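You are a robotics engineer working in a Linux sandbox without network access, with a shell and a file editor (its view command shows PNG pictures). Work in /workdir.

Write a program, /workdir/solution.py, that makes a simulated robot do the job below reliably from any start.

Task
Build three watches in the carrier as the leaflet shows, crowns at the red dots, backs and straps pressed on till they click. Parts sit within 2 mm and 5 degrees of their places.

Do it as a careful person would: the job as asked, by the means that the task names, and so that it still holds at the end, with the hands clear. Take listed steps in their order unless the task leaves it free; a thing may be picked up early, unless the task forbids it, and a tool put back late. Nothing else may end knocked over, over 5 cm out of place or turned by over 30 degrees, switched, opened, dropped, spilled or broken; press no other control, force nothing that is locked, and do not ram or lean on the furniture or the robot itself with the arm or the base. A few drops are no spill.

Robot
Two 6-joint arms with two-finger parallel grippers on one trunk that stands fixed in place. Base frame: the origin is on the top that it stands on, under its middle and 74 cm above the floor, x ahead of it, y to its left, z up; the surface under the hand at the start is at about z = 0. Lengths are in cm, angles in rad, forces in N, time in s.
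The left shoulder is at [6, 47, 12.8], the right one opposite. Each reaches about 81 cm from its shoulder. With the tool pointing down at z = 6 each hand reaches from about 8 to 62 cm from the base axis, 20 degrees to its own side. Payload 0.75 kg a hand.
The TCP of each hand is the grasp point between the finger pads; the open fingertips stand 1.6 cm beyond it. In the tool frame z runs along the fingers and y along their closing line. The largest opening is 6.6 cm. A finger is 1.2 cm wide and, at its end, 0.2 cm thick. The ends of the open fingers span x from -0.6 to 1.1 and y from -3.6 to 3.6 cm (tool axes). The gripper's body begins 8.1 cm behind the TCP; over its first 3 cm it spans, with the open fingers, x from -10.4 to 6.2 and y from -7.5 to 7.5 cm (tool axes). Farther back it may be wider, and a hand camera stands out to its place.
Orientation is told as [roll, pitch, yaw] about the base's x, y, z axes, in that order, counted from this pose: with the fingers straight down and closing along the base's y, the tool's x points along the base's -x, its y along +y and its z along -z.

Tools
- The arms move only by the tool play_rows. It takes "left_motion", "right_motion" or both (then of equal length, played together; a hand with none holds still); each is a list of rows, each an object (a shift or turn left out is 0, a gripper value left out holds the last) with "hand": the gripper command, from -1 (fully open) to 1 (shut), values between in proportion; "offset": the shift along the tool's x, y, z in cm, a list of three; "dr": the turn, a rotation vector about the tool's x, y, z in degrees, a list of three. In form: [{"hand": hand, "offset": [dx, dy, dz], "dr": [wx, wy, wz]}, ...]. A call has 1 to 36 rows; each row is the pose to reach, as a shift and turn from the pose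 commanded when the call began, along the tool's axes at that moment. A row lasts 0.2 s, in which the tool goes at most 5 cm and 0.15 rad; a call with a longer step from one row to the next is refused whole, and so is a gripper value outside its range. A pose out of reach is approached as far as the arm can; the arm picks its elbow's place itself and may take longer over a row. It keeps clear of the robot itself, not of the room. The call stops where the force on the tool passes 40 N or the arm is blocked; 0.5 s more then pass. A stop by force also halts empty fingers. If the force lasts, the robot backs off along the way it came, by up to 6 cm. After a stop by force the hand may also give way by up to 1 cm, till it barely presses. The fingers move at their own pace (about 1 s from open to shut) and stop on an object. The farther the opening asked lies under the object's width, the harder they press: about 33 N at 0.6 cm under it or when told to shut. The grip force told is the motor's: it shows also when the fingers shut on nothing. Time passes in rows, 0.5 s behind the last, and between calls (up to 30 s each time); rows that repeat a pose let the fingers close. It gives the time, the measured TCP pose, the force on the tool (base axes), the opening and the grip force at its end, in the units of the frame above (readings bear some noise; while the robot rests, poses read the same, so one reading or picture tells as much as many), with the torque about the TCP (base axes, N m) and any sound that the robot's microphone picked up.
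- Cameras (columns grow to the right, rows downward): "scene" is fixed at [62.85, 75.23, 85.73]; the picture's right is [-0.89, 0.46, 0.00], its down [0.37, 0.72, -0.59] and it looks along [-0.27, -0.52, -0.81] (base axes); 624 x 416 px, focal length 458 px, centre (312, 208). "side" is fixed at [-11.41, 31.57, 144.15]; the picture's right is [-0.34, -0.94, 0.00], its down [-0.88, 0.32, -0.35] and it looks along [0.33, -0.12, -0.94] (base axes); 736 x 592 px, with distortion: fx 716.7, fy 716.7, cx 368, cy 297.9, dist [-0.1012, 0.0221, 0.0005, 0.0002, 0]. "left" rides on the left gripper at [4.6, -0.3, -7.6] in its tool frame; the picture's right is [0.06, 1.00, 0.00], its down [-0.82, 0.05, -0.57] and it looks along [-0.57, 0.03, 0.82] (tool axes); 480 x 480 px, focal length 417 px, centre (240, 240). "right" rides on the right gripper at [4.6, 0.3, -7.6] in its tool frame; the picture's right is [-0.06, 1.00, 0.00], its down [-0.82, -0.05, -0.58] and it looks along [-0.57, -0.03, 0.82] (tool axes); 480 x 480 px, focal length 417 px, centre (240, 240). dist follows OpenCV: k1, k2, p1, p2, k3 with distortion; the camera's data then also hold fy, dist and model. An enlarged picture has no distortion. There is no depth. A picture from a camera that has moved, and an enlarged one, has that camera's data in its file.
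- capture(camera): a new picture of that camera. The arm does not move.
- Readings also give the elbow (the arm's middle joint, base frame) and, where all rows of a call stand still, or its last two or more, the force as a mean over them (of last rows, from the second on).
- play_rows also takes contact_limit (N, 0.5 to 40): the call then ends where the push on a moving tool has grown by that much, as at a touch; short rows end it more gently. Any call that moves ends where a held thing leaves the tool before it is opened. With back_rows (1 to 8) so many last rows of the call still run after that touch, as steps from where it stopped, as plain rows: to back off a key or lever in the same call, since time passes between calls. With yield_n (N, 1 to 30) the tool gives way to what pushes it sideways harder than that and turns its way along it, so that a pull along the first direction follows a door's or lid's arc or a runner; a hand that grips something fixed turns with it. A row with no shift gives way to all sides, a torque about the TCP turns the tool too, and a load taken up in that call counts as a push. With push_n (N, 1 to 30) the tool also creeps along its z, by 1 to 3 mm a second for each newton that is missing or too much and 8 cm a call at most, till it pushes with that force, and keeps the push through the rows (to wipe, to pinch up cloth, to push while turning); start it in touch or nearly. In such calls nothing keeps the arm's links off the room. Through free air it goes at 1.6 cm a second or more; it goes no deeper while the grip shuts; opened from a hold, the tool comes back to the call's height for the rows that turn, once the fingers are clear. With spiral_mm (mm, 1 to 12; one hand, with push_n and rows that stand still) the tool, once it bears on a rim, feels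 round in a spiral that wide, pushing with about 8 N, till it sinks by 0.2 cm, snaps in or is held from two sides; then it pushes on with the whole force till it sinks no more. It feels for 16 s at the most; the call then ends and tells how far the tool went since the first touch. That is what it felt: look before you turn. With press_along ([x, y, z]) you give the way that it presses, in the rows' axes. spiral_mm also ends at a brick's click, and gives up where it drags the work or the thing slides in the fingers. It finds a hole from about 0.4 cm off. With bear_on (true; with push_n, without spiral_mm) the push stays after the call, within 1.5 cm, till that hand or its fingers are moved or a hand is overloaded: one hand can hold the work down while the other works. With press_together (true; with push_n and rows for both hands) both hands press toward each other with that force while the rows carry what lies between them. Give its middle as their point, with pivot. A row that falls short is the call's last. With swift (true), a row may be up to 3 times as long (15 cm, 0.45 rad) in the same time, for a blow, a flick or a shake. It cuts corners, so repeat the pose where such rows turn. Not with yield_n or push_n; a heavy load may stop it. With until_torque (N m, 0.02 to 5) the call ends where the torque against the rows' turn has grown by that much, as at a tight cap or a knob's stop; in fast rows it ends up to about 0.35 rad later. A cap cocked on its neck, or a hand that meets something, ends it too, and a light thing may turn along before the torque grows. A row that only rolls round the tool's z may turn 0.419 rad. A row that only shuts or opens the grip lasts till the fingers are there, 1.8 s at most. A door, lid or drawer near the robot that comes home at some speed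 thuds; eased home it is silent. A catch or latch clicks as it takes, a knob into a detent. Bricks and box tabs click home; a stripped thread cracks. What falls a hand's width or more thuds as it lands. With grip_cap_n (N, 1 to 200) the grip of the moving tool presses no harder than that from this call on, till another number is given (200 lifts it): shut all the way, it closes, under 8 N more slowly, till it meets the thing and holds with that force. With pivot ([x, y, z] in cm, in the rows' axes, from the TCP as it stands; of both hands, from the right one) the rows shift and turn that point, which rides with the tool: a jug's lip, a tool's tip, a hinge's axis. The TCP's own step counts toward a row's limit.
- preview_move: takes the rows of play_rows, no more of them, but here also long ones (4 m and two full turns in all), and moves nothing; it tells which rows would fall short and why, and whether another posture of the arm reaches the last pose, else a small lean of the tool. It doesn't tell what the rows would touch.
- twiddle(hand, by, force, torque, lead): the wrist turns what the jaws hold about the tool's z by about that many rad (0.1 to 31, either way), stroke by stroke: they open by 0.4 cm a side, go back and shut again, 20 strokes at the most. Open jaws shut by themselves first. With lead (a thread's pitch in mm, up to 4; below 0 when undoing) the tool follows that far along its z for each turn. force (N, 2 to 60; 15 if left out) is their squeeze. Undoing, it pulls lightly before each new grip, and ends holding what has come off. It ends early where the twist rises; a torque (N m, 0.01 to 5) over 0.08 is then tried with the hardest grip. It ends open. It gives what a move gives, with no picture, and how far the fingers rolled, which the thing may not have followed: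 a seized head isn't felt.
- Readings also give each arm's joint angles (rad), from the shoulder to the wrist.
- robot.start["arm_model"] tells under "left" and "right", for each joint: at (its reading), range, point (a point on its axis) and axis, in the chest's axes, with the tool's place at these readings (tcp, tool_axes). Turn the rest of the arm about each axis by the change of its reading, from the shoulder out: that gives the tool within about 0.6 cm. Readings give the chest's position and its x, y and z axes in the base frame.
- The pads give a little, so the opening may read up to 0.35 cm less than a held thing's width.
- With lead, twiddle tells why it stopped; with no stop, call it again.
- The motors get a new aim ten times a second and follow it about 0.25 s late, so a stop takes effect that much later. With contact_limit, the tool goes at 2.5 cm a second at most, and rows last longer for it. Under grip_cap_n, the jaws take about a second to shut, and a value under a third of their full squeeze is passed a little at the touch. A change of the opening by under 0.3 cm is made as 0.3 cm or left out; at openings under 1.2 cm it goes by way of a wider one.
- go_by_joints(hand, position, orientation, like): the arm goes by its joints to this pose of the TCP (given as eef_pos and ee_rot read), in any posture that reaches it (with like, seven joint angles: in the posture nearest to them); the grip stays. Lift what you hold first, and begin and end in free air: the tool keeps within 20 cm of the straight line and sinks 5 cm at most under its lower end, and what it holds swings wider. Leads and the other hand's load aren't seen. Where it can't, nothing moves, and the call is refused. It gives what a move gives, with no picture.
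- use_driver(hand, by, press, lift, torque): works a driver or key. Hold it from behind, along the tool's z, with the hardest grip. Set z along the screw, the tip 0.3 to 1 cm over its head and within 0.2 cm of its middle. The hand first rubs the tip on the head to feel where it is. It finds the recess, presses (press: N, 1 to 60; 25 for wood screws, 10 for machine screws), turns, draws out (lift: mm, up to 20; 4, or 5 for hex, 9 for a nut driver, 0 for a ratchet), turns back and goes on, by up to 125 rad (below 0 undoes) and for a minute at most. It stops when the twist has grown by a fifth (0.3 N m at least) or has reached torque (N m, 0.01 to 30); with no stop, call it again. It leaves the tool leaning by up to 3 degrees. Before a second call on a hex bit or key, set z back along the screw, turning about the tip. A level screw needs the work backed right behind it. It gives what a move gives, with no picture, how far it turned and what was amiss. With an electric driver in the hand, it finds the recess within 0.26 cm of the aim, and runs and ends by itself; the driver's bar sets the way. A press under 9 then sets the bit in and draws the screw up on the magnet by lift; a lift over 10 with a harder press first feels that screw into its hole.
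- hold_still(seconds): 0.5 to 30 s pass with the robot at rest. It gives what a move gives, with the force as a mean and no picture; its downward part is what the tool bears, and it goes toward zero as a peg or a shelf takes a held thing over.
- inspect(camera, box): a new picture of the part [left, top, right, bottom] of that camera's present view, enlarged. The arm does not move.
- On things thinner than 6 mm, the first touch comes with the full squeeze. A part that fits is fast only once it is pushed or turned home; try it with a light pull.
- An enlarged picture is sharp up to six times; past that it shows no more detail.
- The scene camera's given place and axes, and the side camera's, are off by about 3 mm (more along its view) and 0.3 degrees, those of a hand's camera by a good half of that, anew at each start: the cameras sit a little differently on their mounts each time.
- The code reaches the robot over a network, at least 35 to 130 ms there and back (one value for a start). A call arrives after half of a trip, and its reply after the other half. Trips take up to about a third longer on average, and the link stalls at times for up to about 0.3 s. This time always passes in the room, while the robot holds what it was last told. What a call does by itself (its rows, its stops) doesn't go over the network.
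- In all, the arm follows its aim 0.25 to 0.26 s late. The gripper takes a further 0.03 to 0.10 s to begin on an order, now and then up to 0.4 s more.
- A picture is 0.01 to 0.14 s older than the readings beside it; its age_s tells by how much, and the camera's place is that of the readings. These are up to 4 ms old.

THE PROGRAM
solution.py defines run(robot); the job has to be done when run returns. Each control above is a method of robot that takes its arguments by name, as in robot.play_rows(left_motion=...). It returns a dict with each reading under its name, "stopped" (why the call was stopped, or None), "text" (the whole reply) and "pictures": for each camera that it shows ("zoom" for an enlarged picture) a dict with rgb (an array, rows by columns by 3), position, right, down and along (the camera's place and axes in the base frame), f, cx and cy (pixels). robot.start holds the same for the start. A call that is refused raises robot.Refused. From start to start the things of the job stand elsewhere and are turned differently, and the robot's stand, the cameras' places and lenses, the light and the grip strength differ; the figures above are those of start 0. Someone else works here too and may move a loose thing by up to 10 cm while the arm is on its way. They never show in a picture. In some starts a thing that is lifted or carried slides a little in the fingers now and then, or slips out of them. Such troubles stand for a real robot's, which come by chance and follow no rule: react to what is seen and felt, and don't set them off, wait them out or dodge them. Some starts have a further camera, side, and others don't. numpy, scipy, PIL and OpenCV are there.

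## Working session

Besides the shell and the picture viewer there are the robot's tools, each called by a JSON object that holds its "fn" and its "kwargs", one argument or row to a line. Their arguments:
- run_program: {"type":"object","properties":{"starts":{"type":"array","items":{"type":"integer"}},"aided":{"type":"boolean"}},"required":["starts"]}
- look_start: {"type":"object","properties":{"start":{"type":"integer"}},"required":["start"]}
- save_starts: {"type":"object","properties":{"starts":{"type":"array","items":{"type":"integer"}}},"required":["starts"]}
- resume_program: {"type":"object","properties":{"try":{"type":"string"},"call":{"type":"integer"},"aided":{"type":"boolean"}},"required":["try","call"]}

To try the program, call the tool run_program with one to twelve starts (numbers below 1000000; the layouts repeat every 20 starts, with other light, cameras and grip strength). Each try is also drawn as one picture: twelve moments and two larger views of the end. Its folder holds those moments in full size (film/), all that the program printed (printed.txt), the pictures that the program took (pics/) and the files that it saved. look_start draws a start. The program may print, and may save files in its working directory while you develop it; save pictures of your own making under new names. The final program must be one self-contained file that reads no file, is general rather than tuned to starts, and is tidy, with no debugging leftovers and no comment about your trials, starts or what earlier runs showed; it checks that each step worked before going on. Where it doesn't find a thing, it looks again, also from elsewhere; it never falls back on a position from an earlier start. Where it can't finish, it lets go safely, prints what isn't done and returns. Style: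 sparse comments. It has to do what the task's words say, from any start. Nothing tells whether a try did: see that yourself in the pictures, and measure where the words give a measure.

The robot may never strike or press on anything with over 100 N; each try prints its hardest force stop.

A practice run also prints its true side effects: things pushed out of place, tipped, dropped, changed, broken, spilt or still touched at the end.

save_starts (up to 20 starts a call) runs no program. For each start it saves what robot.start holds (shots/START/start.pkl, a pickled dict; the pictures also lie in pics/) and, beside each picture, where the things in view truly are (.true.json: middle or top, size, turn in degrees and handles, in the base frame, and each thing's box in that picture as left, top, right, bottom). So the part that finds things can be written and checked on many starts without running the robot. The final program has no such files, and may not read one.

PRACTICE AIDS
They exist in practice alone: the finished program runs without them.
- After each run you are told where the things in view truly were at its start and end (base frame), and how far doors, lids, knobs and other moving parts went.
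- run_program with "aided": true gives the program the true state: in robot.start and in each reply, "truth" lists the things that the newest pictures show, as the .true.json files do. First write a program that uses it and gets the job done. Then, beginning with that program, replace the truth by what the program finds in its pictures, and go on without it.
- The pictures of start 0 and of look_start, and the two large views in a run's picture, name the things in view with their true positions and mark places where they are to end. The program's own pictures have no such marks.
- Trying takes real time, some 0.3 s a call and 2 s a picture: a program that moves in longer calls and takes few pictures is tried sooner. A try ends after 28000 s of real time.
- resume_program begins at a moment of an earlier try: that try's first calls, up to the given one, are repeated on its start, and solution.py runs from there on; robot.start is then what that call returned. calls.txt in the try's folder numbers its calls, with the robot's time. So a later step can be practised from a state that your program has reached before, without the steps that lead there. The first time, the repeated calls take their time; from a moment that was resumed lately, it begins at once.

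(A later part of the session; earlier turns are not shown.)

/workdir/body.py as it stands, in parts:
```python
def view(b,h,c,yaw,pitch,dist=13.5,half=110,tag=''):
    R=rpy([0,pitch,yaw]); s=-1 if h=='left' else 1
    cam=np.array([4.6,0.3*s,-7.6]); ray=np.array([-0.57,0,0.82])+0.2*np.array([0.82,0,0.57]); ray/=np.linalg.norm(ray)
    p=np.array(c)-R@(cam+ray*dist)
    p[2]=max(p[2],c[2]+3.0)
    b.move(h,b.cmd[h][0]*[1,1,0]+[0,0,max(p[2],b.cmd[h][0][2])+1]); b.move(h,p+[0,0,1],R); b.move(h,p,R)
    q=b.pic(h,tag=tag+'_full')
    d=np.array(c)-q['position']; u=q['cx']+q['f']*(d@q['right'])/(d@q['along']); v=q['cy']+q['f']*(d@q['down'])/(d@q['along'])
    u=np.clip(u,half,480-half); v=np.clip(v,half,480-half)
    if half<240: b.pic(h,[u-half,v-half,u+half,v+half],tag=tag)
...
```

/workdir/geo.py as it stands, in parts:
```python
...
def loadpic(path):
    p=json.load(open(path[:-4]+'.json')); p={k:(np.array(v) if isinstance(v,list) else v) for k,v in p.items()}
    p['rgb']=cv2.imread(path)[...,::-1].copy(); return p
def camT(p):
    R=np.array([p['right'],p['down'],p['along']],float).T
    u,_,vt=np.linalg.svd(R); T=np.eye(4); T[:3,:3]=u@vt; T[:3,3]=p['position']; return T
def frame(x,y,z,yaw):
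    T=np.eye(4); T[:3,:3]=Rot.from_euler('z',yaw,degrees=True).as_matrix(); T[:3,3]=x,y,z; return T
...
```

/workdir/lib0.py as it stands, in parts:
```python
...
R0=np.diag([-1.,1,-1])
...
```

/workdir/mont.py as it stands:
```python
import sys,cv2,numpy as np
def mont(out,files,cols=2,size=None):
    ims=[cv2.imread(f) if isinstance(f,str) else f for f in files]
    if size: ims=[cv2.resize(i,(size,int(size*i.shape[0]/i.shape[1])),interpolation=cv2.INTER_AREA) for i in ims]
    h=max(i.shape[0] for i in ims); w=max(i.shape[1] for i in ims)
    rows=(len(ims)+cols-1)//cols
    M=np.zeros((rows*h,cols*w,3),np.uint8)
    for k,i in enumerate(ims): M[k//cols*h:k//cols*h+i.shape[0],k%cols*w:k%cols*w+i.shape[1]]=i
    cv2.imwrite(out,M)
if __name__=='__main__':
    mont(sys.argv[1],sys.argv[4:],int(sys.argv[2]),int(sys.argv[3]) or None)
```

View /workdir/v/b.png

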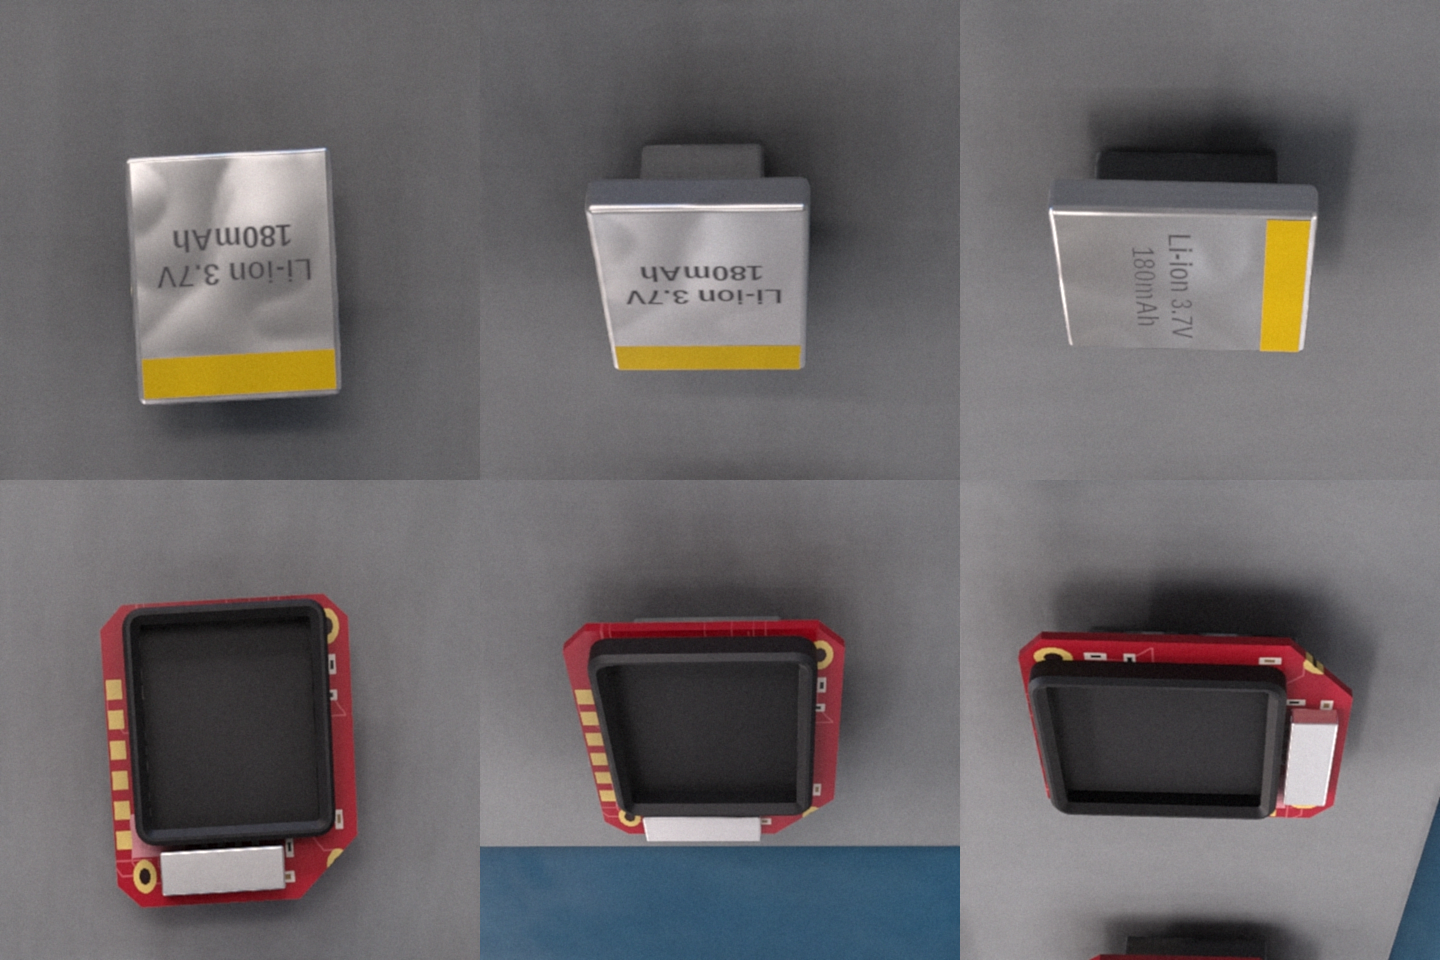

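View /workdir/v/c.png

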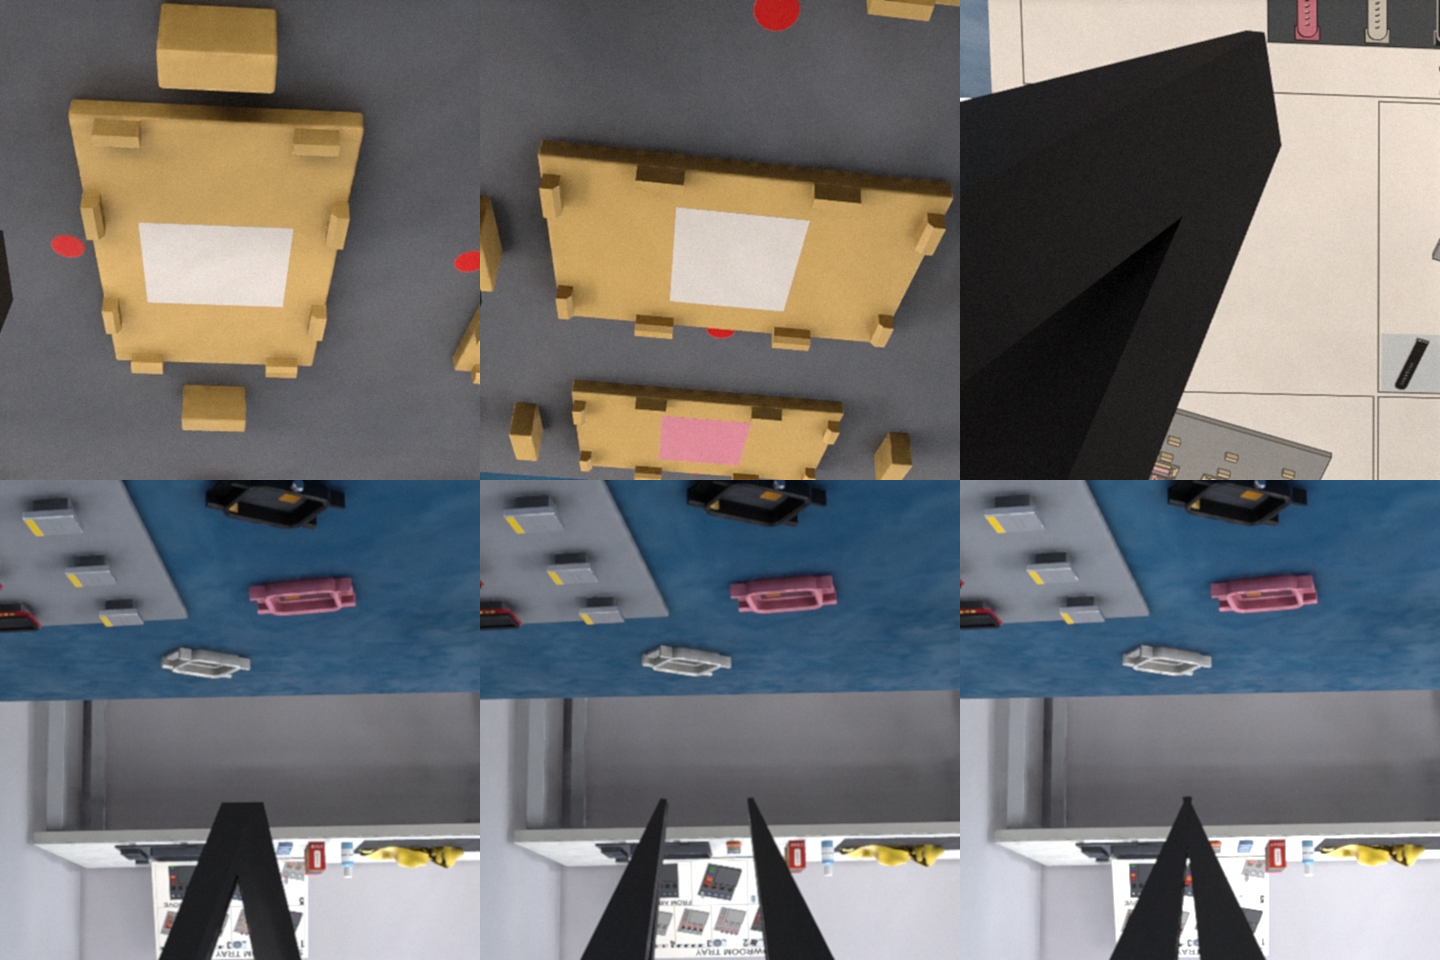

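```bash
mkdir -p /workdir/src; cd /workdir; cat > src/a_geom.py <<'E'
import numpy as np
import cv2
from scipy.spatial.transform import Rotation

inv = np.linalg.inv
norm = np.linalg.norm
DOWN = np.diag([-1.0, 1.0, -1.0])


# ---------------------------------------------------------------- poses (4 x 4, cm)

def pose(p=(0, 0, 0), R=None):
    T = np.eye(4)
    T[:3, 3] = p
    if R is not None:
        T[:3, :3] = R
    return T


def turn(w):
    return Rotation.from_rotvec(w).as_matrix()


def turn_of(R):
    return Rotation.from_matrix(R[:3, :3]).as_rotvec()


def flat(x=0.0, y=0.0, z=0.0, yaw=0.0):
    return pose((x, y, z), turn([0, 0, yaw]))


def step_pose(v):
    return pose(v[:3], turn(v[3:]))


def step_of(T):
    return np.r_[T[:3, 3], turn_of(T)]


def yaw_of(T):
    return np.arctan2(T[1, 0] - T[0, 1], T[0, 0] + T[1, 1])


def wrap(a):
    return (a + np.pi) % (2 * np.pi) - np.pi


def apply(T, X):
    return np.asarray(X, float) @ T[:3, :3].T + T[:3, 3]


def unit(v):
    return v / np.maximum(norm(v, axis=-1, keepdims=True), 1e-9)


# ---------------------------------------------------------------- shapes

def rect(x0, x1, y0, y1):
    return np.array([[x0, y0], [x1, y0], [x1, y1], [x0, y1]], float)


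def rounded(a, b, r, n=4, at=(0, 0)):
    ang = np.linspace(0, np.pi / 2, n + 1)
    return np.array([[sx * (a - r) + r * np.cos(t + k * np.pi / 2), sy * (b - r) + r * np.sin(t + k * np.pi / 2)]
                     for k, (sx, sy) in enumerate([(1, 1), (-1, 1), (-1, -1), (1, -1)]) for t in ang]) + at


def disc(x, y, r, n=12):
    ang = np.arange(n) * 2 * np.pi / n
    return np.c_[x + r * np.cos(ang), y + r * np.sin(ang)]


def raised(outline, z):
    return np.c_[outline, np.full(len(outline), z)]


class Shape:
    """A union of convex solids, each with a material."""

    def __init__(self):
        self.solids, self.edges = [], []

    def loft(self, rings, material, sharp=True):
        rings = np.array(rings, float)
        middle = rings.mean((0, 1))
        nxt = np.roll(rings, -1, 1)
        sides = unit(np.cross(nxt[1:] - rings[:-1], rings[1:] - nxt[:-1]))
        mids = (rings[1:] + rings[:-1] + nxt[1:] + nxt[:-1]) / 4
        sides *= np.sign(((mids - middle) * sides).sum(-1, keepdims=True))
        caps = unit(np.cross(rings[[0, -1]] - middle, nxt[[0, -1]] - middle).sum(1))
        caps *= np.sign(((rings[[0, -1]].mean(1) - middle) * caps).sum(-1, keepdims=True))
        normals = np.vstack([sides.reshape(-1, 3), caps])
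        on = np.vstack([mids.reshape(-1, 3), rings[[0, -1]].mean(1)])
        self.solids.append((normals, (normals * on).sum(1), rings.reshape(-1, 3), material))
        if sharp:
            n = rings.shape[1]
            faces = np.concatenate([np.tile(caps[0], (1, n, 1)), sides, np.tile(caps[1], (1, n, 1))])
            self.edges.append(np.stack([rings, nxt, faces[:-1], faces[1:]], 2).reshape(-1, 4, 3))
            self.edges.append(np.stack([rings[:-1], rings[1:], np.roll(sides, 1, 1), sides], 2).reshape(-1, 4, 3))
        return self

    def prism(self, outline, z0, z1, material, sharp=True):
        return self.loft([raised(outline, z0), raised(outline, z1)], material, sharp)

    def label(self, outline, z, material):
        self.prism(outline, z - 0.01, z + 0.003, material)
        self.edges[-2:] = [self.edges[-2][len(outline):]]
        return self

    def ring(self, section, material):
        """A closed wall; section holds, for each corner of its cross-section, the outline that it follows."""
        section = np.array(section).transpose(1, 0, 2)
        for a, b in zip(section, np.roll(section, -1, 0)):
            self.loft([a, b], material)
            self.edges[-2:] = [self.edges[-1]]
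        return self

    def lines(self):
        return np.concatenate(self.edges)
E
cat > src/b_view.py <<'E'


# ---------------------------------------------------------------- fitting shapes to pictures

PAINT = {'mat': (60, 110, 150), 'plate': (92, 95, 104), 'tray': (135, 135, 142), 'gold': (212, 172, 98),
         'dot': (205, 35, 40), 'black': (38, 38, 41), 'white': (220, 218, 214), 'pink': (228, 138, 162),
         'screen': (150, 150, 156), 'flex': (225, 145, 30), 'pcb': (150, 28, 42), 'steel': (185, 183, 186),
         'tape': (205, 168, 15), 'lens': (25, 26, 30), 'green': (60, 180, 90), 'diode': (140, 148, 170),
         'finger': (40, 40, 44), 'other': (0, 0, 0)}
MATERIALS = list(PAINT)
COLOURS = np.array(list(PAINT.values()), float)
FINGER, OTHER = MATERIALS.index('finger'), MATERIALS.index('other')


class Picture:
    def __init__(self, data):
        self.rgb = np.asarray(data['rgb'])[..., :3].astype(np.float32)
        self.f = float(data['f'])
        self.centre = np.array([data['cx'], data['cy']], float) - 0.5
        self.size = np.array(self.rgb.shape[1::-1])
        u, _, vt = np.linalg.svd(np.array([data['right'], data['down'], data['along']], float).T)
        self.told = pose(data['position'], u @ vt)
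        self.cache = {}

    def project(self, Y):
        return Y[..., :2] / np.maximum(Y[..., 2:], 0.5) * self.f + self.centre

    def rays(self, uv):
        uv = np.asarray(uv, float)
        return np.concatenate([(uv - self.centre) / self.f, np.ones(uv.shape[:-1] + (1,))], -1)

    def inside(self, uv, margin=0):
        return ((uv >= margin) & (uv <= self.size - 1 - margin)).all(-1)

    def smooth(self, sigma):
        if sigma not in self.cache:
            self.cache[sigma] = cv2.GaussianBlur(self.rgb, (0, 0), sigma)
        return self.cache[sigma]

    def sample(self, uv, sigma=0.8):
        grid = uv.reshape(len(uv), -1, 2).astype(np.float32)
        got = cv2.remap(self.smooth(sigma), grid, None, cv2.INTER_LINEAR, borderMode=cv2.BORDER_REPLICATE)
        return got.reshape(uv.shape[:-1] + (3,))


def cast(pic, scene, uv, ground):
    """What the pixels uv see of scene, a list of (shape, pose in the camera): depth, material, normal, index."""
    rays = pic.rays(uv)
    depth = np.full(len(uv), 1e4)
    material = np.full(len(uv), MATERIALS.index(ground))
    normal = np.tile(scene[0][1][:3, 2], (len(uv), 1))
    owner = np.full(len(uv), -1)
    for index, (shape, M) in enumerate(scene):
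        eye = -M[:3, :3].T @ M[:3, 3]
        dirs = rays @ M[:3, :3]
        for normals, offsets, corners, name in shape.solids:
            Y = apply(M, corners)
            if Y[:, 2].min() > 0.5:
                box = pic.project(Y)
                near = np.flatnonzero(((uv >= box.min(0)) & (uv <= box.max(0))).all(1))
            else:
                near = np.arange(len(uv))
            if not len(near):
                continue
            slope = dirs[near] @ normals.T
            t = (offsets - normals @ eye) / np.where(np.abs(slope) < 1e-9, 1e-9, slope)
            enter = np.where(slope < 0, t, -1e9)
            first = enter.max(1)
            hit = (first < np.where(slope < 0, 1e9, t).min(1)) & (first > 0) & (first < depth[near])
            at = near[hit]
            depth[at], material[at], owner[at] = first[hit], MATERIALS.index(name), index
            normal[at] = normals[enter[hit].argmax(1)] @ M[:3, :3].T
    return depth, material, normal, owner


class Marks:
    """Points on the edges of scene[0] that the picture should show, with the change of colour across them."""

    def __init__(self, pic, scene, ground, gap=6.0, creases=False, fingers=False):
        shape, M = scene[0]
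        E = shape.lines()
        eye = -M[:3, :3].T @ M[:3, 3]
        facing = (((eye - E[:, 0])[:, None] * E[:, 2:]).sum(-1) > 0).any(1)
        A, B = apply(M, E[:, 0]), apply(M, E[:, 1])
        length = norm(pic.project(A) - pic.project(B), axis=1)
        count = np.where(facing & (length > 2.5) & (np.maximum(A[:, 2], B[:, 2]) > 2),
                         np.clip(np.round(length / gap), 1, 150), 0).astype(int)
        edge = np.repeat(np.arange(len(E)), count)
        t = (np.arange(len(edge)) - np.repeat(np.cumsum(count) - count, count) + 0.5) / count[edge]
        Y = A[edge] + t[:, None] * (B - A)[edge]
        keep = pic.inside(pic.project(Y), 4) & (Y[:, 2] > 2)
        edge, t, Y = edge[keep], t[keep], Y[keep]
        uv = pic.project(Y)
        along = unit(pic.project(Y + 0.01 * unit(B - A)[edge]) - uv)
        across = along[:, ::-1] * [1, -1]
        probes = [uv + k * across for k in (-0.3, 0.3, -2.0, 2.0, -7.0, 7.0)]
        depth, material, normal, owner = (a.reshape((6, len(uv)) + a.shape[1:])
                                          for a in cast(pic, scene, np.concatenate(probes), ground))
        slack = 0.02 + 3 * Y[:, 2] / pic.f
        keep = (depth[:2].min(0) > Y[:, 2] - slack) & (owner[:2] == 0).any(0) & (material[:4] != OTHER).all(0)
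        if not fingers:
            keep &= (material != FINGER).all(0)
        crease = material[0] == material[1]
        bent = ((normal[0] * normal[1]).sum(1) < 0.8) | (np.abs(depth[0] - depth[1]) > 0.15)
        up = M[:3, 2] if not fingers else np.zeros(3)
        shade = 0.8 + 0.2 * (normal[2:4] @ up)
        change = COLOURS[material[3]] * shade[1][:, None] - COLOURS[material[2]] * shade[0][:, None]
        crease |= norm(change, axis=1) < 22
        keep &= (~crease | (bent & creases)) & (material[0] == material[2]) & (material[1] == material[3])
        self.edge, self.t, self.crease = edge[keep], t[keep], crease[keep]
        self.X = (E[edge, 0] + t[:, None] * (E[edge, 1] - E[edge, 0]))[keep]
        self.across, self.along = across[keep], along[keep]
        self.change = np.where(self.crease[:, None], 3 ** -0.5, unit(change[keep]))
        self.sides = material[2:4, keep]

    def strength(self, slope):
        """How well the colour slopes (mark, ..., rgb) match."""
        extra = (slice(None),) + (None,) * (slope.ndim - 2)
        s = (slope * self.change[extra]).sum(-1)
        return np.where(self.crease[extra], 0.6 * np.abs(s), s)

    def seek(self, pic, M, reach):
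        """The best edge within reach px of each mark: its place and its strength."""
        uv = pic.project(apply(M, self.X))
        sigma = 0.8 if reach < 6 else 1.4
        k = np.arange(-np.ceil(reach) - 2, np.ceil(reach) + 2.1, 1.0)
        line = uv[:, None] + k[None, :, None] * self.across[:, None]
        profile = sum(pic.sample(line + s * self.along[:, None], sigma) for s in (-2, 0, 2)) / 3
        s = self.strength((profile[:, 2:] - profile[:, :-2]) / 2)
        left, mid, right, k = s[:, :-2], s[:, 1:-1], s[:, 2:], k[2:-2]
        peak = (mid >= left) & (mid > right) & (mid > 0)
        best = np.where(peak, mid * np.exp(-0.5 * (k / (0.8 * reach)) ** 2), 0).argmax(1)
        i = np.arange(len(uv)), best
        shift = k[best] + 0.5 * (left[i] - right[i]) / np.minimum(left[i] - 2 * mid[i] + right[i], -1e-6) * peak[i]
        found = uv + shift[:, None] * self.across
        return found, np.where(peak[i] & pic.inside(found, 2), mid[i] * sigma / 0.8, 0)

    def slide(self, pic, M, reach):
        """The shift in the picture, up to reach px, at which the marks match best, and that match."""
        pick = np.arange(0, len(self.X), len(self.X) // 250 + 1)
        uv = pic.project(apply(M, self.X))
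        best, score = np.zeros(2), 0.0
        while True:
            pitch = max(1.5, reach / 14)
            sigma = round(max(1.0, 0.6 * pitch), 1)
            k = np.arange(-np.ceil(reach / pitch), np.ceil(reach / pitch) + 0.1) * pitch
            shifts = best + np.stack(np.meshgrid(k, k), -1).reshape(-1, 2)
            at, n = uv[pick, None] + shifts, sigma * self.across[pick, None]
            s = ((pic.sample(at + n, sigma) - pic.sample(at - n, sigma)) * self.change[pick, None]).sum(-1)
            s = np.tanh(np.where(self.crease[pick, None], 0.3 * np.abs(s), s) / 45) * pic.inside(at)
            total = s.mean(0)
            best, score = shifts[total.argmax()], total.max()
            if pitch <= 2.5:
                return best, score
            reach = 2.5 * pitch


def jacobian(pic, M, X, across):
    """How far each mark moves across its edge for a step of the shape in its own axes."""
    Y = apply(M, X)
    g = np.c_[across, -(across * Y[:, :2]).sum(1) / Y[:, 2]] * (pic.f / Y[:, 2:]) @ M[:3, :3]
    return np.c_[g, np.cross(X, g)]


class Fit:
    def __init__(self, M, share=0.0, count=0, spread=None, error=9.0):
        self.M, self.share, self.count, self.error = M, share, count, error
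        self.spread = np.eye(6) if spread is None else spread


def fit(pic, shape, M0, doubt, others=(), ground='mat', slide=0, reach=8, creases=False, fingers=False):
    """Fit the pose of shape in the camera, from the guess M0 with the given doubts (own axes, cm and rad)."""
    M = M0.copy()
    prior = np.diag(1 / np.asarray(doubt, float) ** 2) if np.ndim(doubt) == 1 else inv(doubt)

    def look(crease):
        return Marks(pic, [(shape, M)] + list(others), ground, creases=crease, fingers=fingers)

    marks = look(False)
    if len(marks.X) < 8:
        return Fit(M0)
    if slide:
        shift, _ = marks.slide(pic, M, slide)
        M[:2, 3] += shift * apply(M, marks.X)[:, 2].mean() / pic.f
    reaches = [r for r in (16, 11, 8, 5.5, 4, 3, 2.5, 2.5) if r <= reach]
    for k, r in enumerate(reaches):
        if (k == 0 and slide) or r in (8, 4) or (creases and r == 3):
            marks = look(creases and r <= 3)
            if len(marks.X) < 8:
                return Fit(M0)
        found, strength = marks.seek(pic, M, r)
        trust = np.clip((strength - 1.0) / 6, 0, 1)
        for _ in range(3):
            miss = ((found - pic.project(apply(M, marks.X))) * marks.across).sum(1)
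            J = jacobian(pic, M, marks.X, marks.across)
            w = trust / (1 + (miss / (0.3 * r)) ** 2) ** 2 / (0.6 * r) ** 2
            H = J.T @ (J * w[:, None]) + prior
            M = M @ step_pose(np.linalg.solve(H, J.T @ (w * miss) - prior @ step_of(inv(M0) @ M)))
    good = (np.abs(miss) < 1.5) & (strength > 2)
    sure = ~marks.crease
    result = Fit(M, good[sure].mean() if sure.any() else 0.0, int(good.sum()), inv(H),
                 float(np.sqrt((miss[good] ** 2).mean())) if good.any() else 9.0)
    result.marks, result.good, result.found = marks, good, found
    return result
E
cat > shapes_p.py <<'E'
exec(open('/workdir/src/a_geom.py').read()); exec(open('/workdir/src/b_view.py').read())
from types import SimpleNamespace as NS
P={}
P['carrier']=dict(nx=2.3,ny=3.55,nh=0.4,px=1.4,py=1.2,dx=2.9,dr=0.33,rx=0.8,ry=0.3,rh=0.55,r1=5.6,r2=11.8,r3=-4.8,r4=-7.9,tx=1.4,t0=12.9,t1=14.5,X=12.4,Y0=-12.5,Y1=14.9,
   sx0=2.0,sx1=2.3,sy0=1.1,sy1=1.9,ph=0.3,ex0=1.2,ex1=1.9,ey0=3.25,ey1=3.55,th=1.0)
def carrier(p,cols=('black','white','pink')):
    s=Shape(); z=-p.nh
    s.prism(rect(-p.X,p.X,p.Y0,p.Y1),z-p.th,z,'plate')
    for x,c in zip((-8,0,8),cols):
        s.prism(rect(x-p.nx,x+p.nx,-p.ny,p.ny),z,0,'gold')
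        s.label(rect(x-p.px,x+p.px,-p.py,p.py),0,c); s.label(disc(x+p.dx,0,p.dr),z,'dot'); s.label(rect(x-p.tx,x+p.tx,p.t0,p.t1),z,c)
        for y in (p.r1,p.r2,p.r3,p.r4): s.prism(rect(x-p.rx,x+p.rx,y-p.ry,y+p.ry),z,p.rh,'gold')
        for a in(-1,1):
            for b in (-1,1):
                s.prism(rect(p.sx0,p.sx1,p.sy0,p.sy1)*[a,b]+[x,0],0,p.ph,'gold'); s.prism(rect(p.ex0,p.ex1,p.ey0,p.ey1)*[a,b]+[x,0],0,p.ph,'gold')
    return s
P['case']=dict(a=1.9,b=2.25,r=0.7,H=1.05,t=0.25,ci=0.1,cz=0.1,fl=0.2,dx=1.3,dy=1.65,ox0=0.0,ox1=1.1,oy0=-1.3,oy1=-0.4,l0=1.15,l1=1.45,L=3.15,lh=0.8,lz=0.0,lf=0.15,lf0=0.,Lf=3.15,cx=2.3,cr=0.3,ch=0.55,k=2.85,kh=0.6,z0=0.)
def case(p,c='pink'):
    s=Shape(); o=lambda d,z: raised(rounded(p.a-d,p.b-d,p.r-d),z)
    s.ring([o(0,p.z0),o(0,p.H),o(p.t-p.ci,p.H),o(p.t,p.H-p.cz),o(p.t,p.z0)],c)
    s.prism(rounded(p.a-.1,p.b-.1,p.r-.1),p.z0+.01,p.fl,c,False)
    s.label(rect(-p.dx,p.dx,-p.dy,p.dy),p.fl,'screen'); s.label(rect(p.ox0,p.ox1,p.oy0,p.oy1),p.fl+.004,'flex')
    for b in(-1,1):
        for a in(-1,1): s.prism(rect(p.l0,p.l1,p.b-.15,p.L)*[a,b],p.lz,p.lh,c)
        s.prism(rect(-p.l0-.02,p.l0+.02,p.b-.1,p.Lf)*[1,b],p.lf0,p.lf,c)
    d=disc(0,p.ch,p.cr); s.loft([np.c_[np.full(12,x),d] for x in (p.a-.02,p.cx)],'steel')
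    s.prism(np.array([[-1.7,p.k-1.7],[2.05-p.k,2.05],[-1.55,1.9]]),p.fl,p.kh,'gold')
    return s
P['board']=dict(a=1.58,b=1.93,c=0.28,k=0.75,h=0.1,fa=1.28,fb=1.5,fy=-0.3,fx=0.,fr=0.2,H=0.42,t=0.2,ci=0.08,fl=0.12,x0=-0.65,x1=0.9,y0=1.3,y1=1.85,ch=0.3)
def board(p):
    s=Shape(); a,b,c,k=p.a,p.b,p.c,p.k
    s.prism(np.array([[a,c-b],[a,b-c],[a-c,b],[k-a,b],[-a,b-k],[-a,c-b],[c-a,-b],[a-c,-b]]),0,p.h,'pcb')
    o=lambda d,z: raised(rounded(p.fa-d,p.fb-d,max(p.fr-d,.02),2,(p.fx,p.fy)),z)
    s.ring([o(0,p.h),o(0,p.H),o(p.t-p.ci,p.H),o(p.t,p.H-p.ci),o(p.t,p.h)],'black')
    s.prism(rect(-p.fa+.1,p.fa-.1,-p.fb+.1,p.fb-.1)+[p.fx,p.fy],p.h,p.fl,'black',False)
    s.prism(rect(p.x0,p.x1,p.y0,p.y1),p.h,p.ch,'steel')
    return s
P['cell']=dict(a=1.05,b=1.25,H=0.4,tx=1.0,y0=0.8,y1=1.22)
def cell(p):
    s=Shape(); s.prism(rect(-p.a,p.a,-p.b,p.b),0,p.H,'steel'); s.label(rect(-p.tx,p.tx,p.y0,p.y1),p.H,'tape'); return s
P['back']=dict(a=1.9,b=2.25,r=0.7,z0=0.3,z1=0.45,H=0.6,R0=1.2,R1=1.1,g=0.4,gs=0.11,d=0.35,ds=0.11)
def back(p,c='white'):
    s=Shape(); s.prism(rounded(p.a,p.b,p.r),p.z0,p.z1,c); s.loft([raised(disc(0,0,p.R0,24),p.z1),raised(disc(0,0,p.R1,24),p.H)],'lens')
    for a in(-1,1):
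        s.label(rect(-p.gs,p.gs,-p.gs,p.gs)+[a*p.g,0],p.H,'green'); s.label(rect(-p.ds,p.ds,-p.ds,p.ds)+[0,a*p.d],p.H,'diode')
    return s
E
cat > dbg.py <<'E'
import numpy as np,cv2
def overlay(pic,fits,scale=1,gain=1):
    im=(255*(pic.rgb[...,::-1]/255)**(1/gain)).astype(np.uint8)
    im=cv2.resize(im,None,fx=scale,fy=scale,interpolation=cv2.INTER_CUBIC)
    for f in fits:
        if not hasattr(f,'marks'): continue
        Y=f.marks.X@f.M[:3,:3].T+f.M[:3,3]
        for uv,g in zip((pic.project(Y)+.5)*scale-.5,f.good):
            cv2.circle(im,tuple(int(v) for v in np.round(uv*8)),8,(0,255,0) if g else (0,0,255),-1,cv2.LINE_AA,3)
    return im
E
cat > shapefit.py <<'E'
import sys,pickle,time
exec(open('shapes_p.py').read())
from scipy.optimize import least_squares
from dbg import overlay
from mont import mont
def shapefit(build,par,pics,Ms,fixed,ground,rounds=5,creases=True,others=None):
    par=dict(par); keys=[k for k in par if k not in fixed]; x0=np.array([par[k] for k in keys])
    for it in range(rounds):
        sh=build(NS(**par)); data=[]
        reach=[8,6,4,3,2.5,2.5,2.5][it]
        for i,(pic,M) in enumerate(zip(pics,Ms)):
            m=Marks(pic,[(sh,M)]+(others[i] if others else []),ground,gap=4,creases=creases and it>0); f,st=m.seek(pic,M,reach); k=st>2
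            data.append((m.edge[k],m.t[k],m.across[k],f[k]))
        for sub in range(2):
            x=np.array([par[k] for k in keys]); E=build(NS(**par)).lines()
            dE=[(build(NS(**{**par,k:par[k]+1e-4})).lines()-E)/1e-4 for k in keys]
            n=len(keys); H=np.zeros((n+6*len(pics),)*2); g=np.zeros(len(H)); res=[]
            for i,((e,t,ac,f),pic,M) in enumerate(zip(data,pics,Ms)):
                pt=lambda E:E[e,0]+t[:,None]*(E[e,1]-E[e,0])
                X=pt(E); r=((f-pic.project(apply(M,X)))*ac).sum(1); Jp=jacobian(pic,M,X,ac)
                J=np.zeros((len(r),len(H))); J[:,n+6*i:n+6*i+6]=Jp
                for j in range(n): J[:,j]=(Jp[:,:3]*pt(dE[j])).sum(1)
                w=1/(1+(r/(0.3*reach))**2); H+=J.T@(J*w[:,None]); g+=J.T@(w*r); res.append(r)
            H[range(n),range(n)]+=1/0.1**2; g[:n]+=(x0-x)/0.1**2; H+=np.eye(len(H))*1e-3
            d=np.linalg.solve(H,g)
            for j,k in enumerate(keys): par[k]+=d[j]
            Ms=[M@step_pose(d[n+6*i:n+6*i+6]) for i,M in enumerate(Ms)]
    sd=np.sqrt(np.diag(inv(H)))
    print('med res',[round(float(np.median(abs(r))),2) for r in res])
    print(' '.join(f'{k}={par[k]:.3f}'+('?' if sd[j]>0.01 else '') for j,k in enumerate(keys)))
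    return par,Ms
def run(name,build,pics,T,fixed,ground,creases=True):
    par=P[name]; sh=build(NS(**par)); Ms=[]
    for pic in pics:
        f=fit(pic,sh,inv(pic.told)@T,[2,2,1,.08,.08,.08],ground=ground,slide=pic.f*0.12,reach=16)
        f=fit(pic,sh,f.M,[2,2,1,.08,.08,.08],ground=ground,reach=11); Ms.append(f.M)
    par,Ms=shapefit(build,par,pics,Ms,fixed,ground,creases=creases); par,Ms=shapefit(build,par,pics,Ms,fixed,ground,creases=creases)
    sh=build(NS(**par)); fs=[fit(pic,sh,M,[2,2,1,.08,.08,.08],ground=ground,reach=3,creases=creases) for pic,M in zip(pics,Ms)]
    for pic,f in zip(pics,fs):
        C=T@inv(f.M); print('share',round(f.share,2),'err',round(f.error,2),'cam err',(C[:3,3]-pic.told[:3,3]).round(2),np.degrees(turn_of(C@inv(pic.told))).round(1))
    mont(f'v/{name}.png',[overlay(p,[f])[:480,:480] for p,f in zip(pics,fs)][:6],3)
    return par,Ms
L5=pickle.load(open('runs/005_start0/log.pkl','rb'));L6=pickle.load(open('runs/006_start0/log.pkl','rb'))
G=lambda L,*t:[Picture(l['pic']) for l in L if l['tag'] in t]
rad=np.radians
if __name__=='__main__':
    w=sys.argv[1:]
    if 'case' in w: run('case',case,G(L5,'case'),flat(30.7,43.7,0,rad(101)),['b','z0'],'mat')
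    if 'board' in w: run('board',board,G(L6,'board'),flat(49.9,45,1.3,rad(-85)),['b','h','fl'],'tray')
    if 'cell' in w: run('cell',cell,G(L6,'cell'),flat(42.3,44.3,1.3,rad(-85)),['b'],'tray')
    if 'back' in w: run('back',back,G(L5,'back'),flat(24.6,-12,1.3,rad(-111)),['b','H'],'tray')
E
time python3 shapefit.py case board cell back
```

```text
med res [0.19, 0.22, 0.27, 0.41, 0.34, 0.18, 0.26]
a=1.917 r=0.775 H=0.760 t=0.322 ci=-0.002 cz=-0.046? fl=0.076 dx=1.269 dy=1.613 ox0=-0.046? ox1=1.099? oy0=-1.226 oy1=-0.346 l0=1.114 l1=1.460 L=3.089 lh=0.715 lz=-0.071 lf=0.113 lf0=-0.049 Lf=3.041 cx=2.157 cr=0.238 ch=0.387 k=2.852 kh=0.515
med res [0.23, 0.13, 0.41, 0.56, 0.54, 0.33, 0.33]
a=1.915 r=0.776 H=0.738 t=0.317 ci=0.005 cz=-0.041? fl=0.066 dx=1.267 dy=1.613 ox0=-0.044? ox1=1.099? oy0=-1.226 oy1=-0.346 l0=1.113 l1=1.458 L=3.089 lh=0.709 lz=-0.078 lf=0.102 lf0=-0.059 Lf=3.040 cx=2.153 cr=0.239 ch=0.385 k=2.850 kh=0.506
share 0.92 err 0.47 cam err [-0.09  0.07 -0.43] [ 0.2  0.6 -0.7]
share 0.81 err 0.42 cam err [-0.15  0.14 -0.35] [-0.6  0.7 -0.8]
share 0.71 err 0.54 cam err [ 0.05  0.09 -0.55] [ 0.7  0.4 -0.5]
share 0.84 err 0.61 cam err [ 0.27  0.19 -0.5 ] [ 0.   0.3 -0.9]
share 0.92 err 0.55 cam err [ 0.36 -0.02 -0.49] [ 0.2 -0.1 -1. ]
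share 0.93 err 0.57 cam err [-0.13 -0.09 -0.43] [-0.1  0.6 -0.7]
share 0.81 err 0.54 cam err [ 0.26 -0.13 -0.49] [-0.8  0.1 -0.8]
med res [0.41, 0.26, 0.68, 0.56, 0.75, 0.71]
a=1.587 c=0.299 k=0.798 fa=1.284 fb=1.482 fy=-0.348 fx=0.001 fr=0.222 H=0.376 t=0.190 ci=0.101 x0=-0.585 x1=0.995 y0=1.233 y1=1.785 ch=0.310
med res [0.38, 0.29, 0.73, 0.49, 0.76, 0.64]
a=1.588 c=0.298 k=0.797 fa=1.285 fb=1.482 fy=-0.349 fx=0.000 fr=0.225 H=0.372 t=0.188 ci=0.102 x0=-0.586 x1=0.997 y0=1.236 y1=1.785 ch=0.302
share 0.8 err 0.55 cam err [0.01 0.14 0.04] [ 0.2  1.5 -1. ]
share 0.93 err 0.51 cam err [-0.44  0.09  0.08] [-0.1 -0.2 -1.1]
share 0.87 err 0.74 cam err [-0.07  0.21 -0.16] [ 0.3  1.  -0.9]
share 0.87 err 0.56 cam err [ 0.26  0.16 -0.11] [ 0.7  0.4 -1.1]
share 0.65 err 0.75 cam err [ 0.28  0.07 -0.12] [ 0.7 -0.2 -1.1]
share 0.82 err 0.63 cam err [ 0.  -0.2 -0.1] [ 0.2  1.6 -0.7]
med res [0.36, 0.36, 0.28, 0.22, 0.2, 0.25]
a=1.022 H=0.402 tx=0.970 y0=0.796 y1=1.200
med res [0.38, 0.34, 0.33, 0.22, 0.22, 0.52]
a=1.027 H=0.398 tx=0.973 y0=0.797 y1=1.200
share 0.88 err 0.47 cam err [-1.5  -0.22 -0.75] [ 1.6 -5.4 -0.4]
share 0.85 err 0.52 cam err [ 1.54  0.55 -0.16] [-2.2  8.  -0.7]
share 0.99 err 0.46 cam err [-0.45  0.1  -0.47] [ 0.8 -1.1 -0.5]
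share 0.88 err 0.35 cam err [ 0.14 -0.24  0.46] [ 3.   0.1 -1. ]
share 0.94 err 0.38 cam err [ 0.24  0.49 -0.01] [-0.1 -0.4 -1. ]
share 0.95 err 0.66 cam err [-0.44  0.19  0.25] [-1.8  0.2 -1.1]
med res [0.2, 0.16, 0.14, 0.31, 0.14, 0.25]
a=1.899 r=0.743 z0=0.256 z1=0.385 R0=1.245 R1=1.146 g=0.400 gs=0.114 d=0.399 ds=0.114
med res [0.19, 0.16, 0.15, 0.31, 0.14, 0.24]
a=1.899 r=0.743 z0=0.256 z1=0.385 R0=1.245 R1=1.146 g=0.400 gs=0.114 d=0.399 ds=0.113
share 0.99 err 0.49 cam err [-0.06  0.21 -0.34] [-3.2 -4.3  1.3]
share 1.0 err 0.36 cam err [-0.15 -0.02 -0.54] [-4.  -2.   1.9]
share 0.77 err 0.37 cam err [0.26 0.49 0.14] [-1.1 -4.5  1.5]
share 0.97 err 0.52 cam err [0.19 0.05 0.03] [-2.3 -3.8  1.2]
share 0.8 err 0.44 cam err [0.12 0.21 0.09] [-1.8 -2.8  2.1]
share 0.92 err 0.51 cam err [0.35 0.23 0.43] [-2.6 -3.1  1.3]
real	0m9.102s
user	0m13.086s
sys	0m0.412s
```

View /workdir/v/case.png

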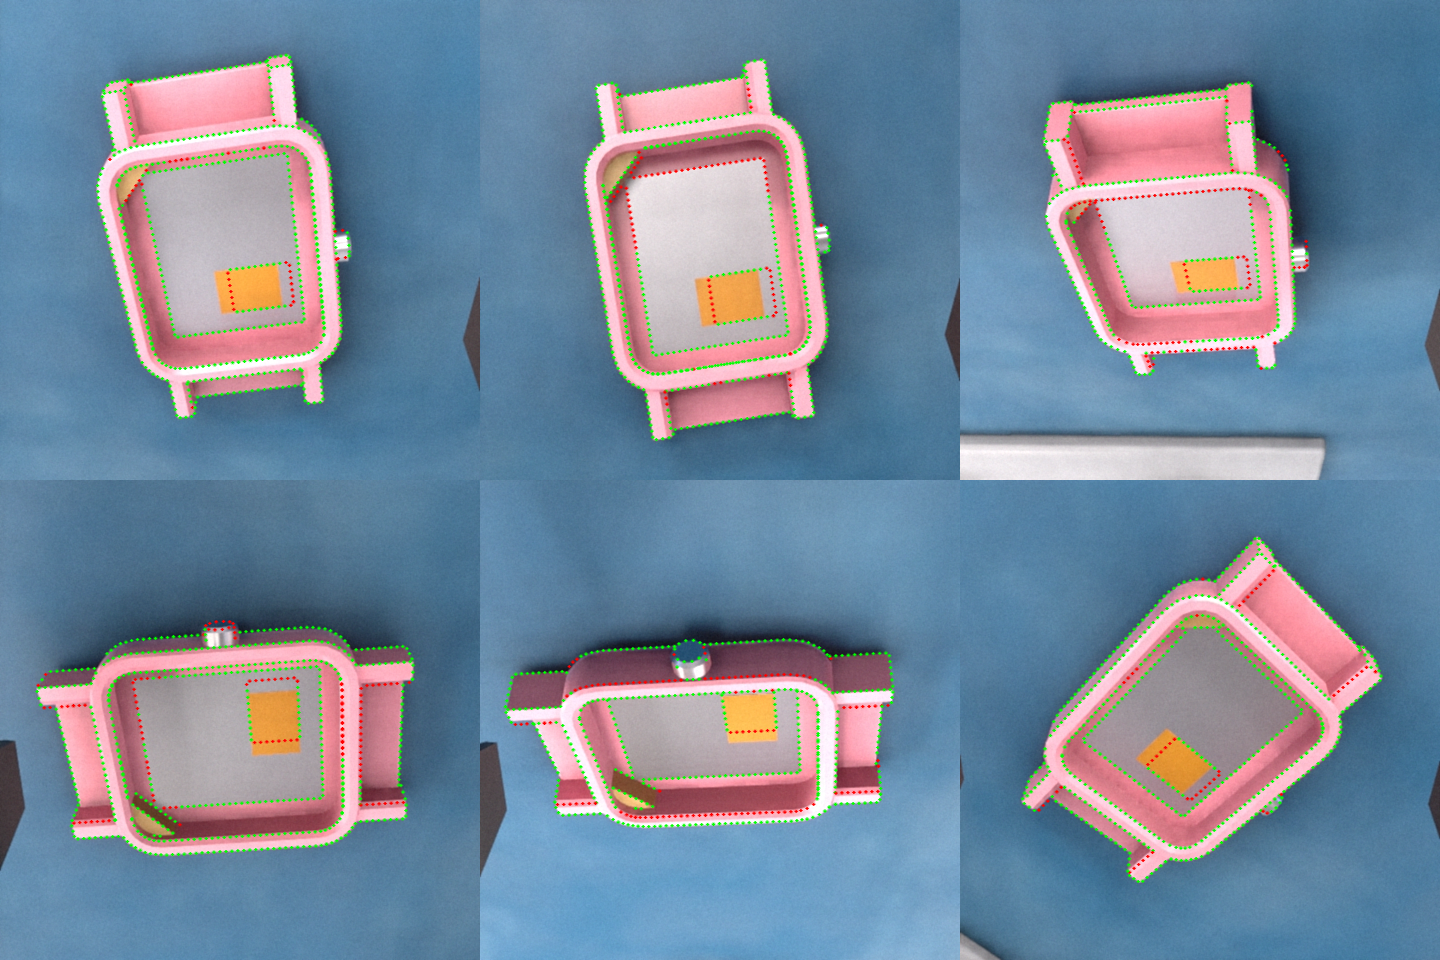

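```bash
cd /workdir; python3 - <<'E'
s=open('shapes_p.py').read()
s=s.replace("P['case']=dict(a=1.9,b=2.25,r=0.7,H=1.05,t=0.25,ci=0.1,cz=0.1,fl=0.2,dx=1.3,dy=1.65,ox0=0.0,ox1=1.1,oy0=-1.3,oy1=-0.4,l0=1.15,l1=1.45,L=3.15,lh=0.8,lz=0.0,lf=0.15,lf0=0.,Lf=3.15,cx=2.3,cr=0.3,ch=0.55,k=2.85,kh=0.6,z0=0.)",
"P['case']=dict(a=1.92,b=2.27,r=0.77,H=1.05,t=0.28,ci=0.1,cz=0.1,co=0.05,coz=0.05,fl=0.33,dx=1.28,dy=1.63,ox0=-0.27,ox1=0.85,oy0=-1.24,oy1=-0.35,l0=1.13,l1=1.48,L=3.15,lh=0.98,lz=0.19,lf=0.36,lf0=0.2,Lf=3.1,cx=2.25,cr=0.3,ch=0.65,k=2.87,kh=0.78,z0=0.25)")
s=s.replace("s.ring([o(0,p.z0),o(0,p.H),o(p.t-p.ci,p.H)","s.ring([o(0,p.z0),o(0,p.H-p.coz),o(p.co,p.H),o(p.t-p.ci,p.H)")
s+='''
P['strap']=dict(w=1.1,L=11.9,t0=0.3,H=0.6,ew=1.1,el=0.8,eh=0.6,r=0.95,h0=5.5,hp=0.7,hx=0.2,hy=0.1)
def strap(p,c='white'):
    s=Shape(); s.prism(rect(-p.ew,p.ew,0,p.el),0,p.eh,c)
    o=rounded(p.w,p.L,p.r)[:10]; s.prism(np.vstack([o,[[-p.w,p.el-.05],[p.w,p.el-.05]]]),p.t0,p.H,c)
    for k in range(8): s.label(rect(-p.hx,p.hx,-p.hy,p.hy)+[0,p.h0+k*p.hp],p.H,'black')
    return s
P['buckle']=dict(w=1.1,L=7.7,t0=0.3,H=0.6,ew=1.1,el=0.8,eh=0.6,kw=1.35,k0=6.2,k1=6.9,kz0=.1,kz1=0.8)
def buckle(p,c='white'):
    s=Shape(); s.prism(rect(-p.ew,p.ew,-p.el,0),0,p.eh,c); s.prism(rect(-p.w,p.w,-p.L,.05-p.el),p.t0,p.H,c); s.prism(rect(-p.kw,p.kw,-p.k1,-p.k0),p.kz0,p.kz1,c)
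    return s
'''
open('shapes_p.py','w').write(s)
s=open('shapefit.py').read()
s=s.replace("['b','z0'],'mat')","['L','H'],'mat')")
s+='''    if 'carrier' in w:
        L4=pickle.load(open('runs/004_start0/log.pkl','rb'))
        run('carrier',carrier,G(L6,'nest')[:4]+[Picture(L4[2]['pic']),Picture(L4[6]['pic'])]+G(L6,'nest')[4:]+G(L6,'nest_full')+G(L5,'nestr_full')+[Picture(L4[i]['pic']) for i in (3,7,10,12,14,16,18)],flat(34.57,10.31,1.5,rad(-90)),[],'mat')
'''
open('shapefit.py','w').write(s)
E
python3 shapefit.py case carrier
python3 -c "
from geo import *
p=loadpic('runs/004_start0/pics/009_zoom.png')
M=np.linalg.inv(camT(p))@frame(37.1,-17.3,1.6,-111)
cv2.imwrite('v/a.png',rect(p,M,16,13,40,c=(7.5,-5)))
"
```

```text
med res [0.16, 0.17, 0.2, 0.28, 0.37, 0.16, 0.23]
a=1.956 b=2.299 r=0.791 t=0.349 ci=0.010 cz=0.196? co=0.002 coz=0.000? fl=0.357 dx=1.293 dy=1.645 ox0=-0.298 ox1=0.897 oy0=-1.249 oy1=-0.351 l0=1.135 l1=1.488 lh=1.005 lz=0.202 lf=0.390 lf0=0.225 Lf=3.101 cx=2.198 cr=0.244 ch=0.666 k=2.908 kh=0.804 z0=0.288?
med res [0.16, 0.17, 0.17, 0.28, 0.21, 0.19, 0.26]
a=1.946 b=2.292 r=0.794 t=0.315 ci=0.006 cz=0.176? co=-0.009 coz=-0.154? fl=0.403 dx=1.292 dy=1.645 ox0=-0.299 ox1=0.896 oy0=-1.249 oy1=-0.352 l0=1.135 l1=1.487 lh=1.051 lz=0.247 lf=0.435 lf0=0.271 Lf=3.101 cx=2.198 cr=0.242 ch=0.710 k=2.906 kh=0.854 z0=0.309
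share 0.95 err 0.37 cam err [-0.2   0.1   0.15] [ 0.1  0.6 -0.8]
share 0.79 err 0.43 cam err [-0.1   0.15  0.25] [-0.7  0.8 -0.8]
share 0.8 err 0.31 cam err [-0.16  0.1  -0.04] [ 0.6  0.3 -0.5]
share 0.88 err 0.46 cam err [0.26 0.29 0.09] [ 0.1  0.3 -0.9]
share 0.85 err 0.37 cam err [ 0.32  0.26 -0.05] [-0.2 -0.3 -0.9]
share 0.98 err 0.36 cam err [-0.2  -0.17  0.16] [-0.2  0.7 -0.7]
share 0.84 err 0.44 cam err [ 0.37 -0.17  0.09] [-0.7  0.1 -0.8]
med res [0.19, 0.18, 0.31, 0.2, 0.29, 0.24, 0.37, 0.23, 0.32, 0.26, 0.33, 0.36, 0.38, 0.53, 0.32, 0.35, 0.43, 0.19, 0.33, 0.29, 0.27, 0.3, 0.29, 0.38]
nx=2.291 ny=3.550 nh=0.356 px=1.407 py=1.208 dx=2.891 dr=0.322 rx=0.793 ry=0.303 rh=0.627 r1=5.529 r2=11.728 r3=-4.934 r4=-8.034 tx=1.411 t0=12.973 t1=14.599 X=12.533 Y0=-12.600 Y1=15.038 sx0=2.047 sx1=2.311 sy0=1.097 sy1=1.905 ph=0.361 ex0=1.198 ex1=1.903 ey0=3.214 ey1=3.508 th=1.023
med res [0.18, 0.16, 0.28, 0.18, 0.27, 0.25, 0.36, 0.21, 0.33, 0.27, 0.31, 0.39, 0.33, 0.53, 0.33, 0.36, 0.43, 0.16, 0.36, 0.26, 0.27, 0.3, 0.29, 0.34]
nx=2.291 ny=3.549 nh=0.356 px=1.407 py=1.208 dx=2.892 dr=0.322 rx=0.793 ry=0.303 rh=0.627 r1=5.530 r2=11.731 r3=-4.934 r4=-8.034 tx=1.411 t0=12.978 t1=14.604 X=12.536 Y0=-12.603 Y1=15.044 sx0=2.096 sx1=2.311 sy0=1.097 sy1=1.903 ph=0.362 ex0=1.199 ex1=1.904 ey0=3.272 ey1=3.508 th=1.023
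share 1.0 err 0.39 cam err [-0.77  0.37  0.13] [ 0.5  0.3 -0.6]
share 1.0 err 0.42 cam err [-0.66  0.4   0.34] [ 0.   0.6 -0.9]
share 0.98 err 0.48 cam err [-0.67  0.39 -0.02] [ 0.7  0.2 -0.3]
share 0.98 err 0.36 cam err [-0.31  0.67  0.13] [ 0.2  0.2 -0.6]
share 0.94 err 0.39 cam err [-0.26  0.38 -0.14] [-0.1 -0.1 -0.1]
share 0.78 err 0.49 cam err [-0.66  0.87  0.37] [-0.  -0.3 -0.1]
share 0.87 err 0.52 cam err [-0.24  0.55 -0.03] [ 0.1 -0.1 -0.7]
share 0.89 err 0.41 cam err [-0.04  0.41  0.12] [ 0.2  0.2 -0.7]
share 0.7 err 0.48 cam err [-0.78  0.41  0.15] [ 0.3  0.3 -0.7]
share 0.7 err 0.43 cam err [-0.73  0.46  0.34] [-0.2  0.4 -0.8]
share 0.62 err 0.5 cam err [-0.68  0.4  -0.04] [ 0.7  0.2 -0.3]
share 0.68 err 0.49 cam err [-0.27  0.71  0.09] [ 0.   0.3 -0.7]
share 0.58 err 0.51 cam err [-0.22  0.55 -0.05] [-0.   0.  -0.7]
share 0.77 err 0.64 cam err [ 0.08  0.5  -0.  ] [-0.2  0.7 -0.6]
share 0.85 err 0.53 cam err [-0.7   0.76 -0.38] [-2.9 -4.1 -1.7]
share 0.73 err 0.53 cam err [-0.61  0.73  0.3 ] [-3.1 -3.6 -1.1]
share 0.72 err 0.58 cam err [-0.53  0.59  0.02] [-3.5 -2.2  1.5]
share 0.91 err 0.4 cam err [-0.23  0.26  0.01] [-0.1 -0.1 -0.1]
share 0.76 err 0.57 cam err [-0.47  0.76  0.28] [-0.  -0.1 -0.1]
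share 0.87 err 0.46 cam err [-0.79  0.47  0.13] [ 0.2  0.4 -0.7]
share 0.79 err 0.5 cam err [-0.77  0.4   0.13] [ 0.3  0.3 -0.7]
share 0.7 err 0.43 cam err [-0.76  0.39  0.13] [ 0.3  0.3 -0.7]
share 0.76 err 0.45 cam err [-0.68  0.49  0.34] [-0.2  0.4 -0.9]
share 0.64 err 0.45 cam err [-0.4   0.66  0.13] [ 0.2  0.2 -0.7]
```

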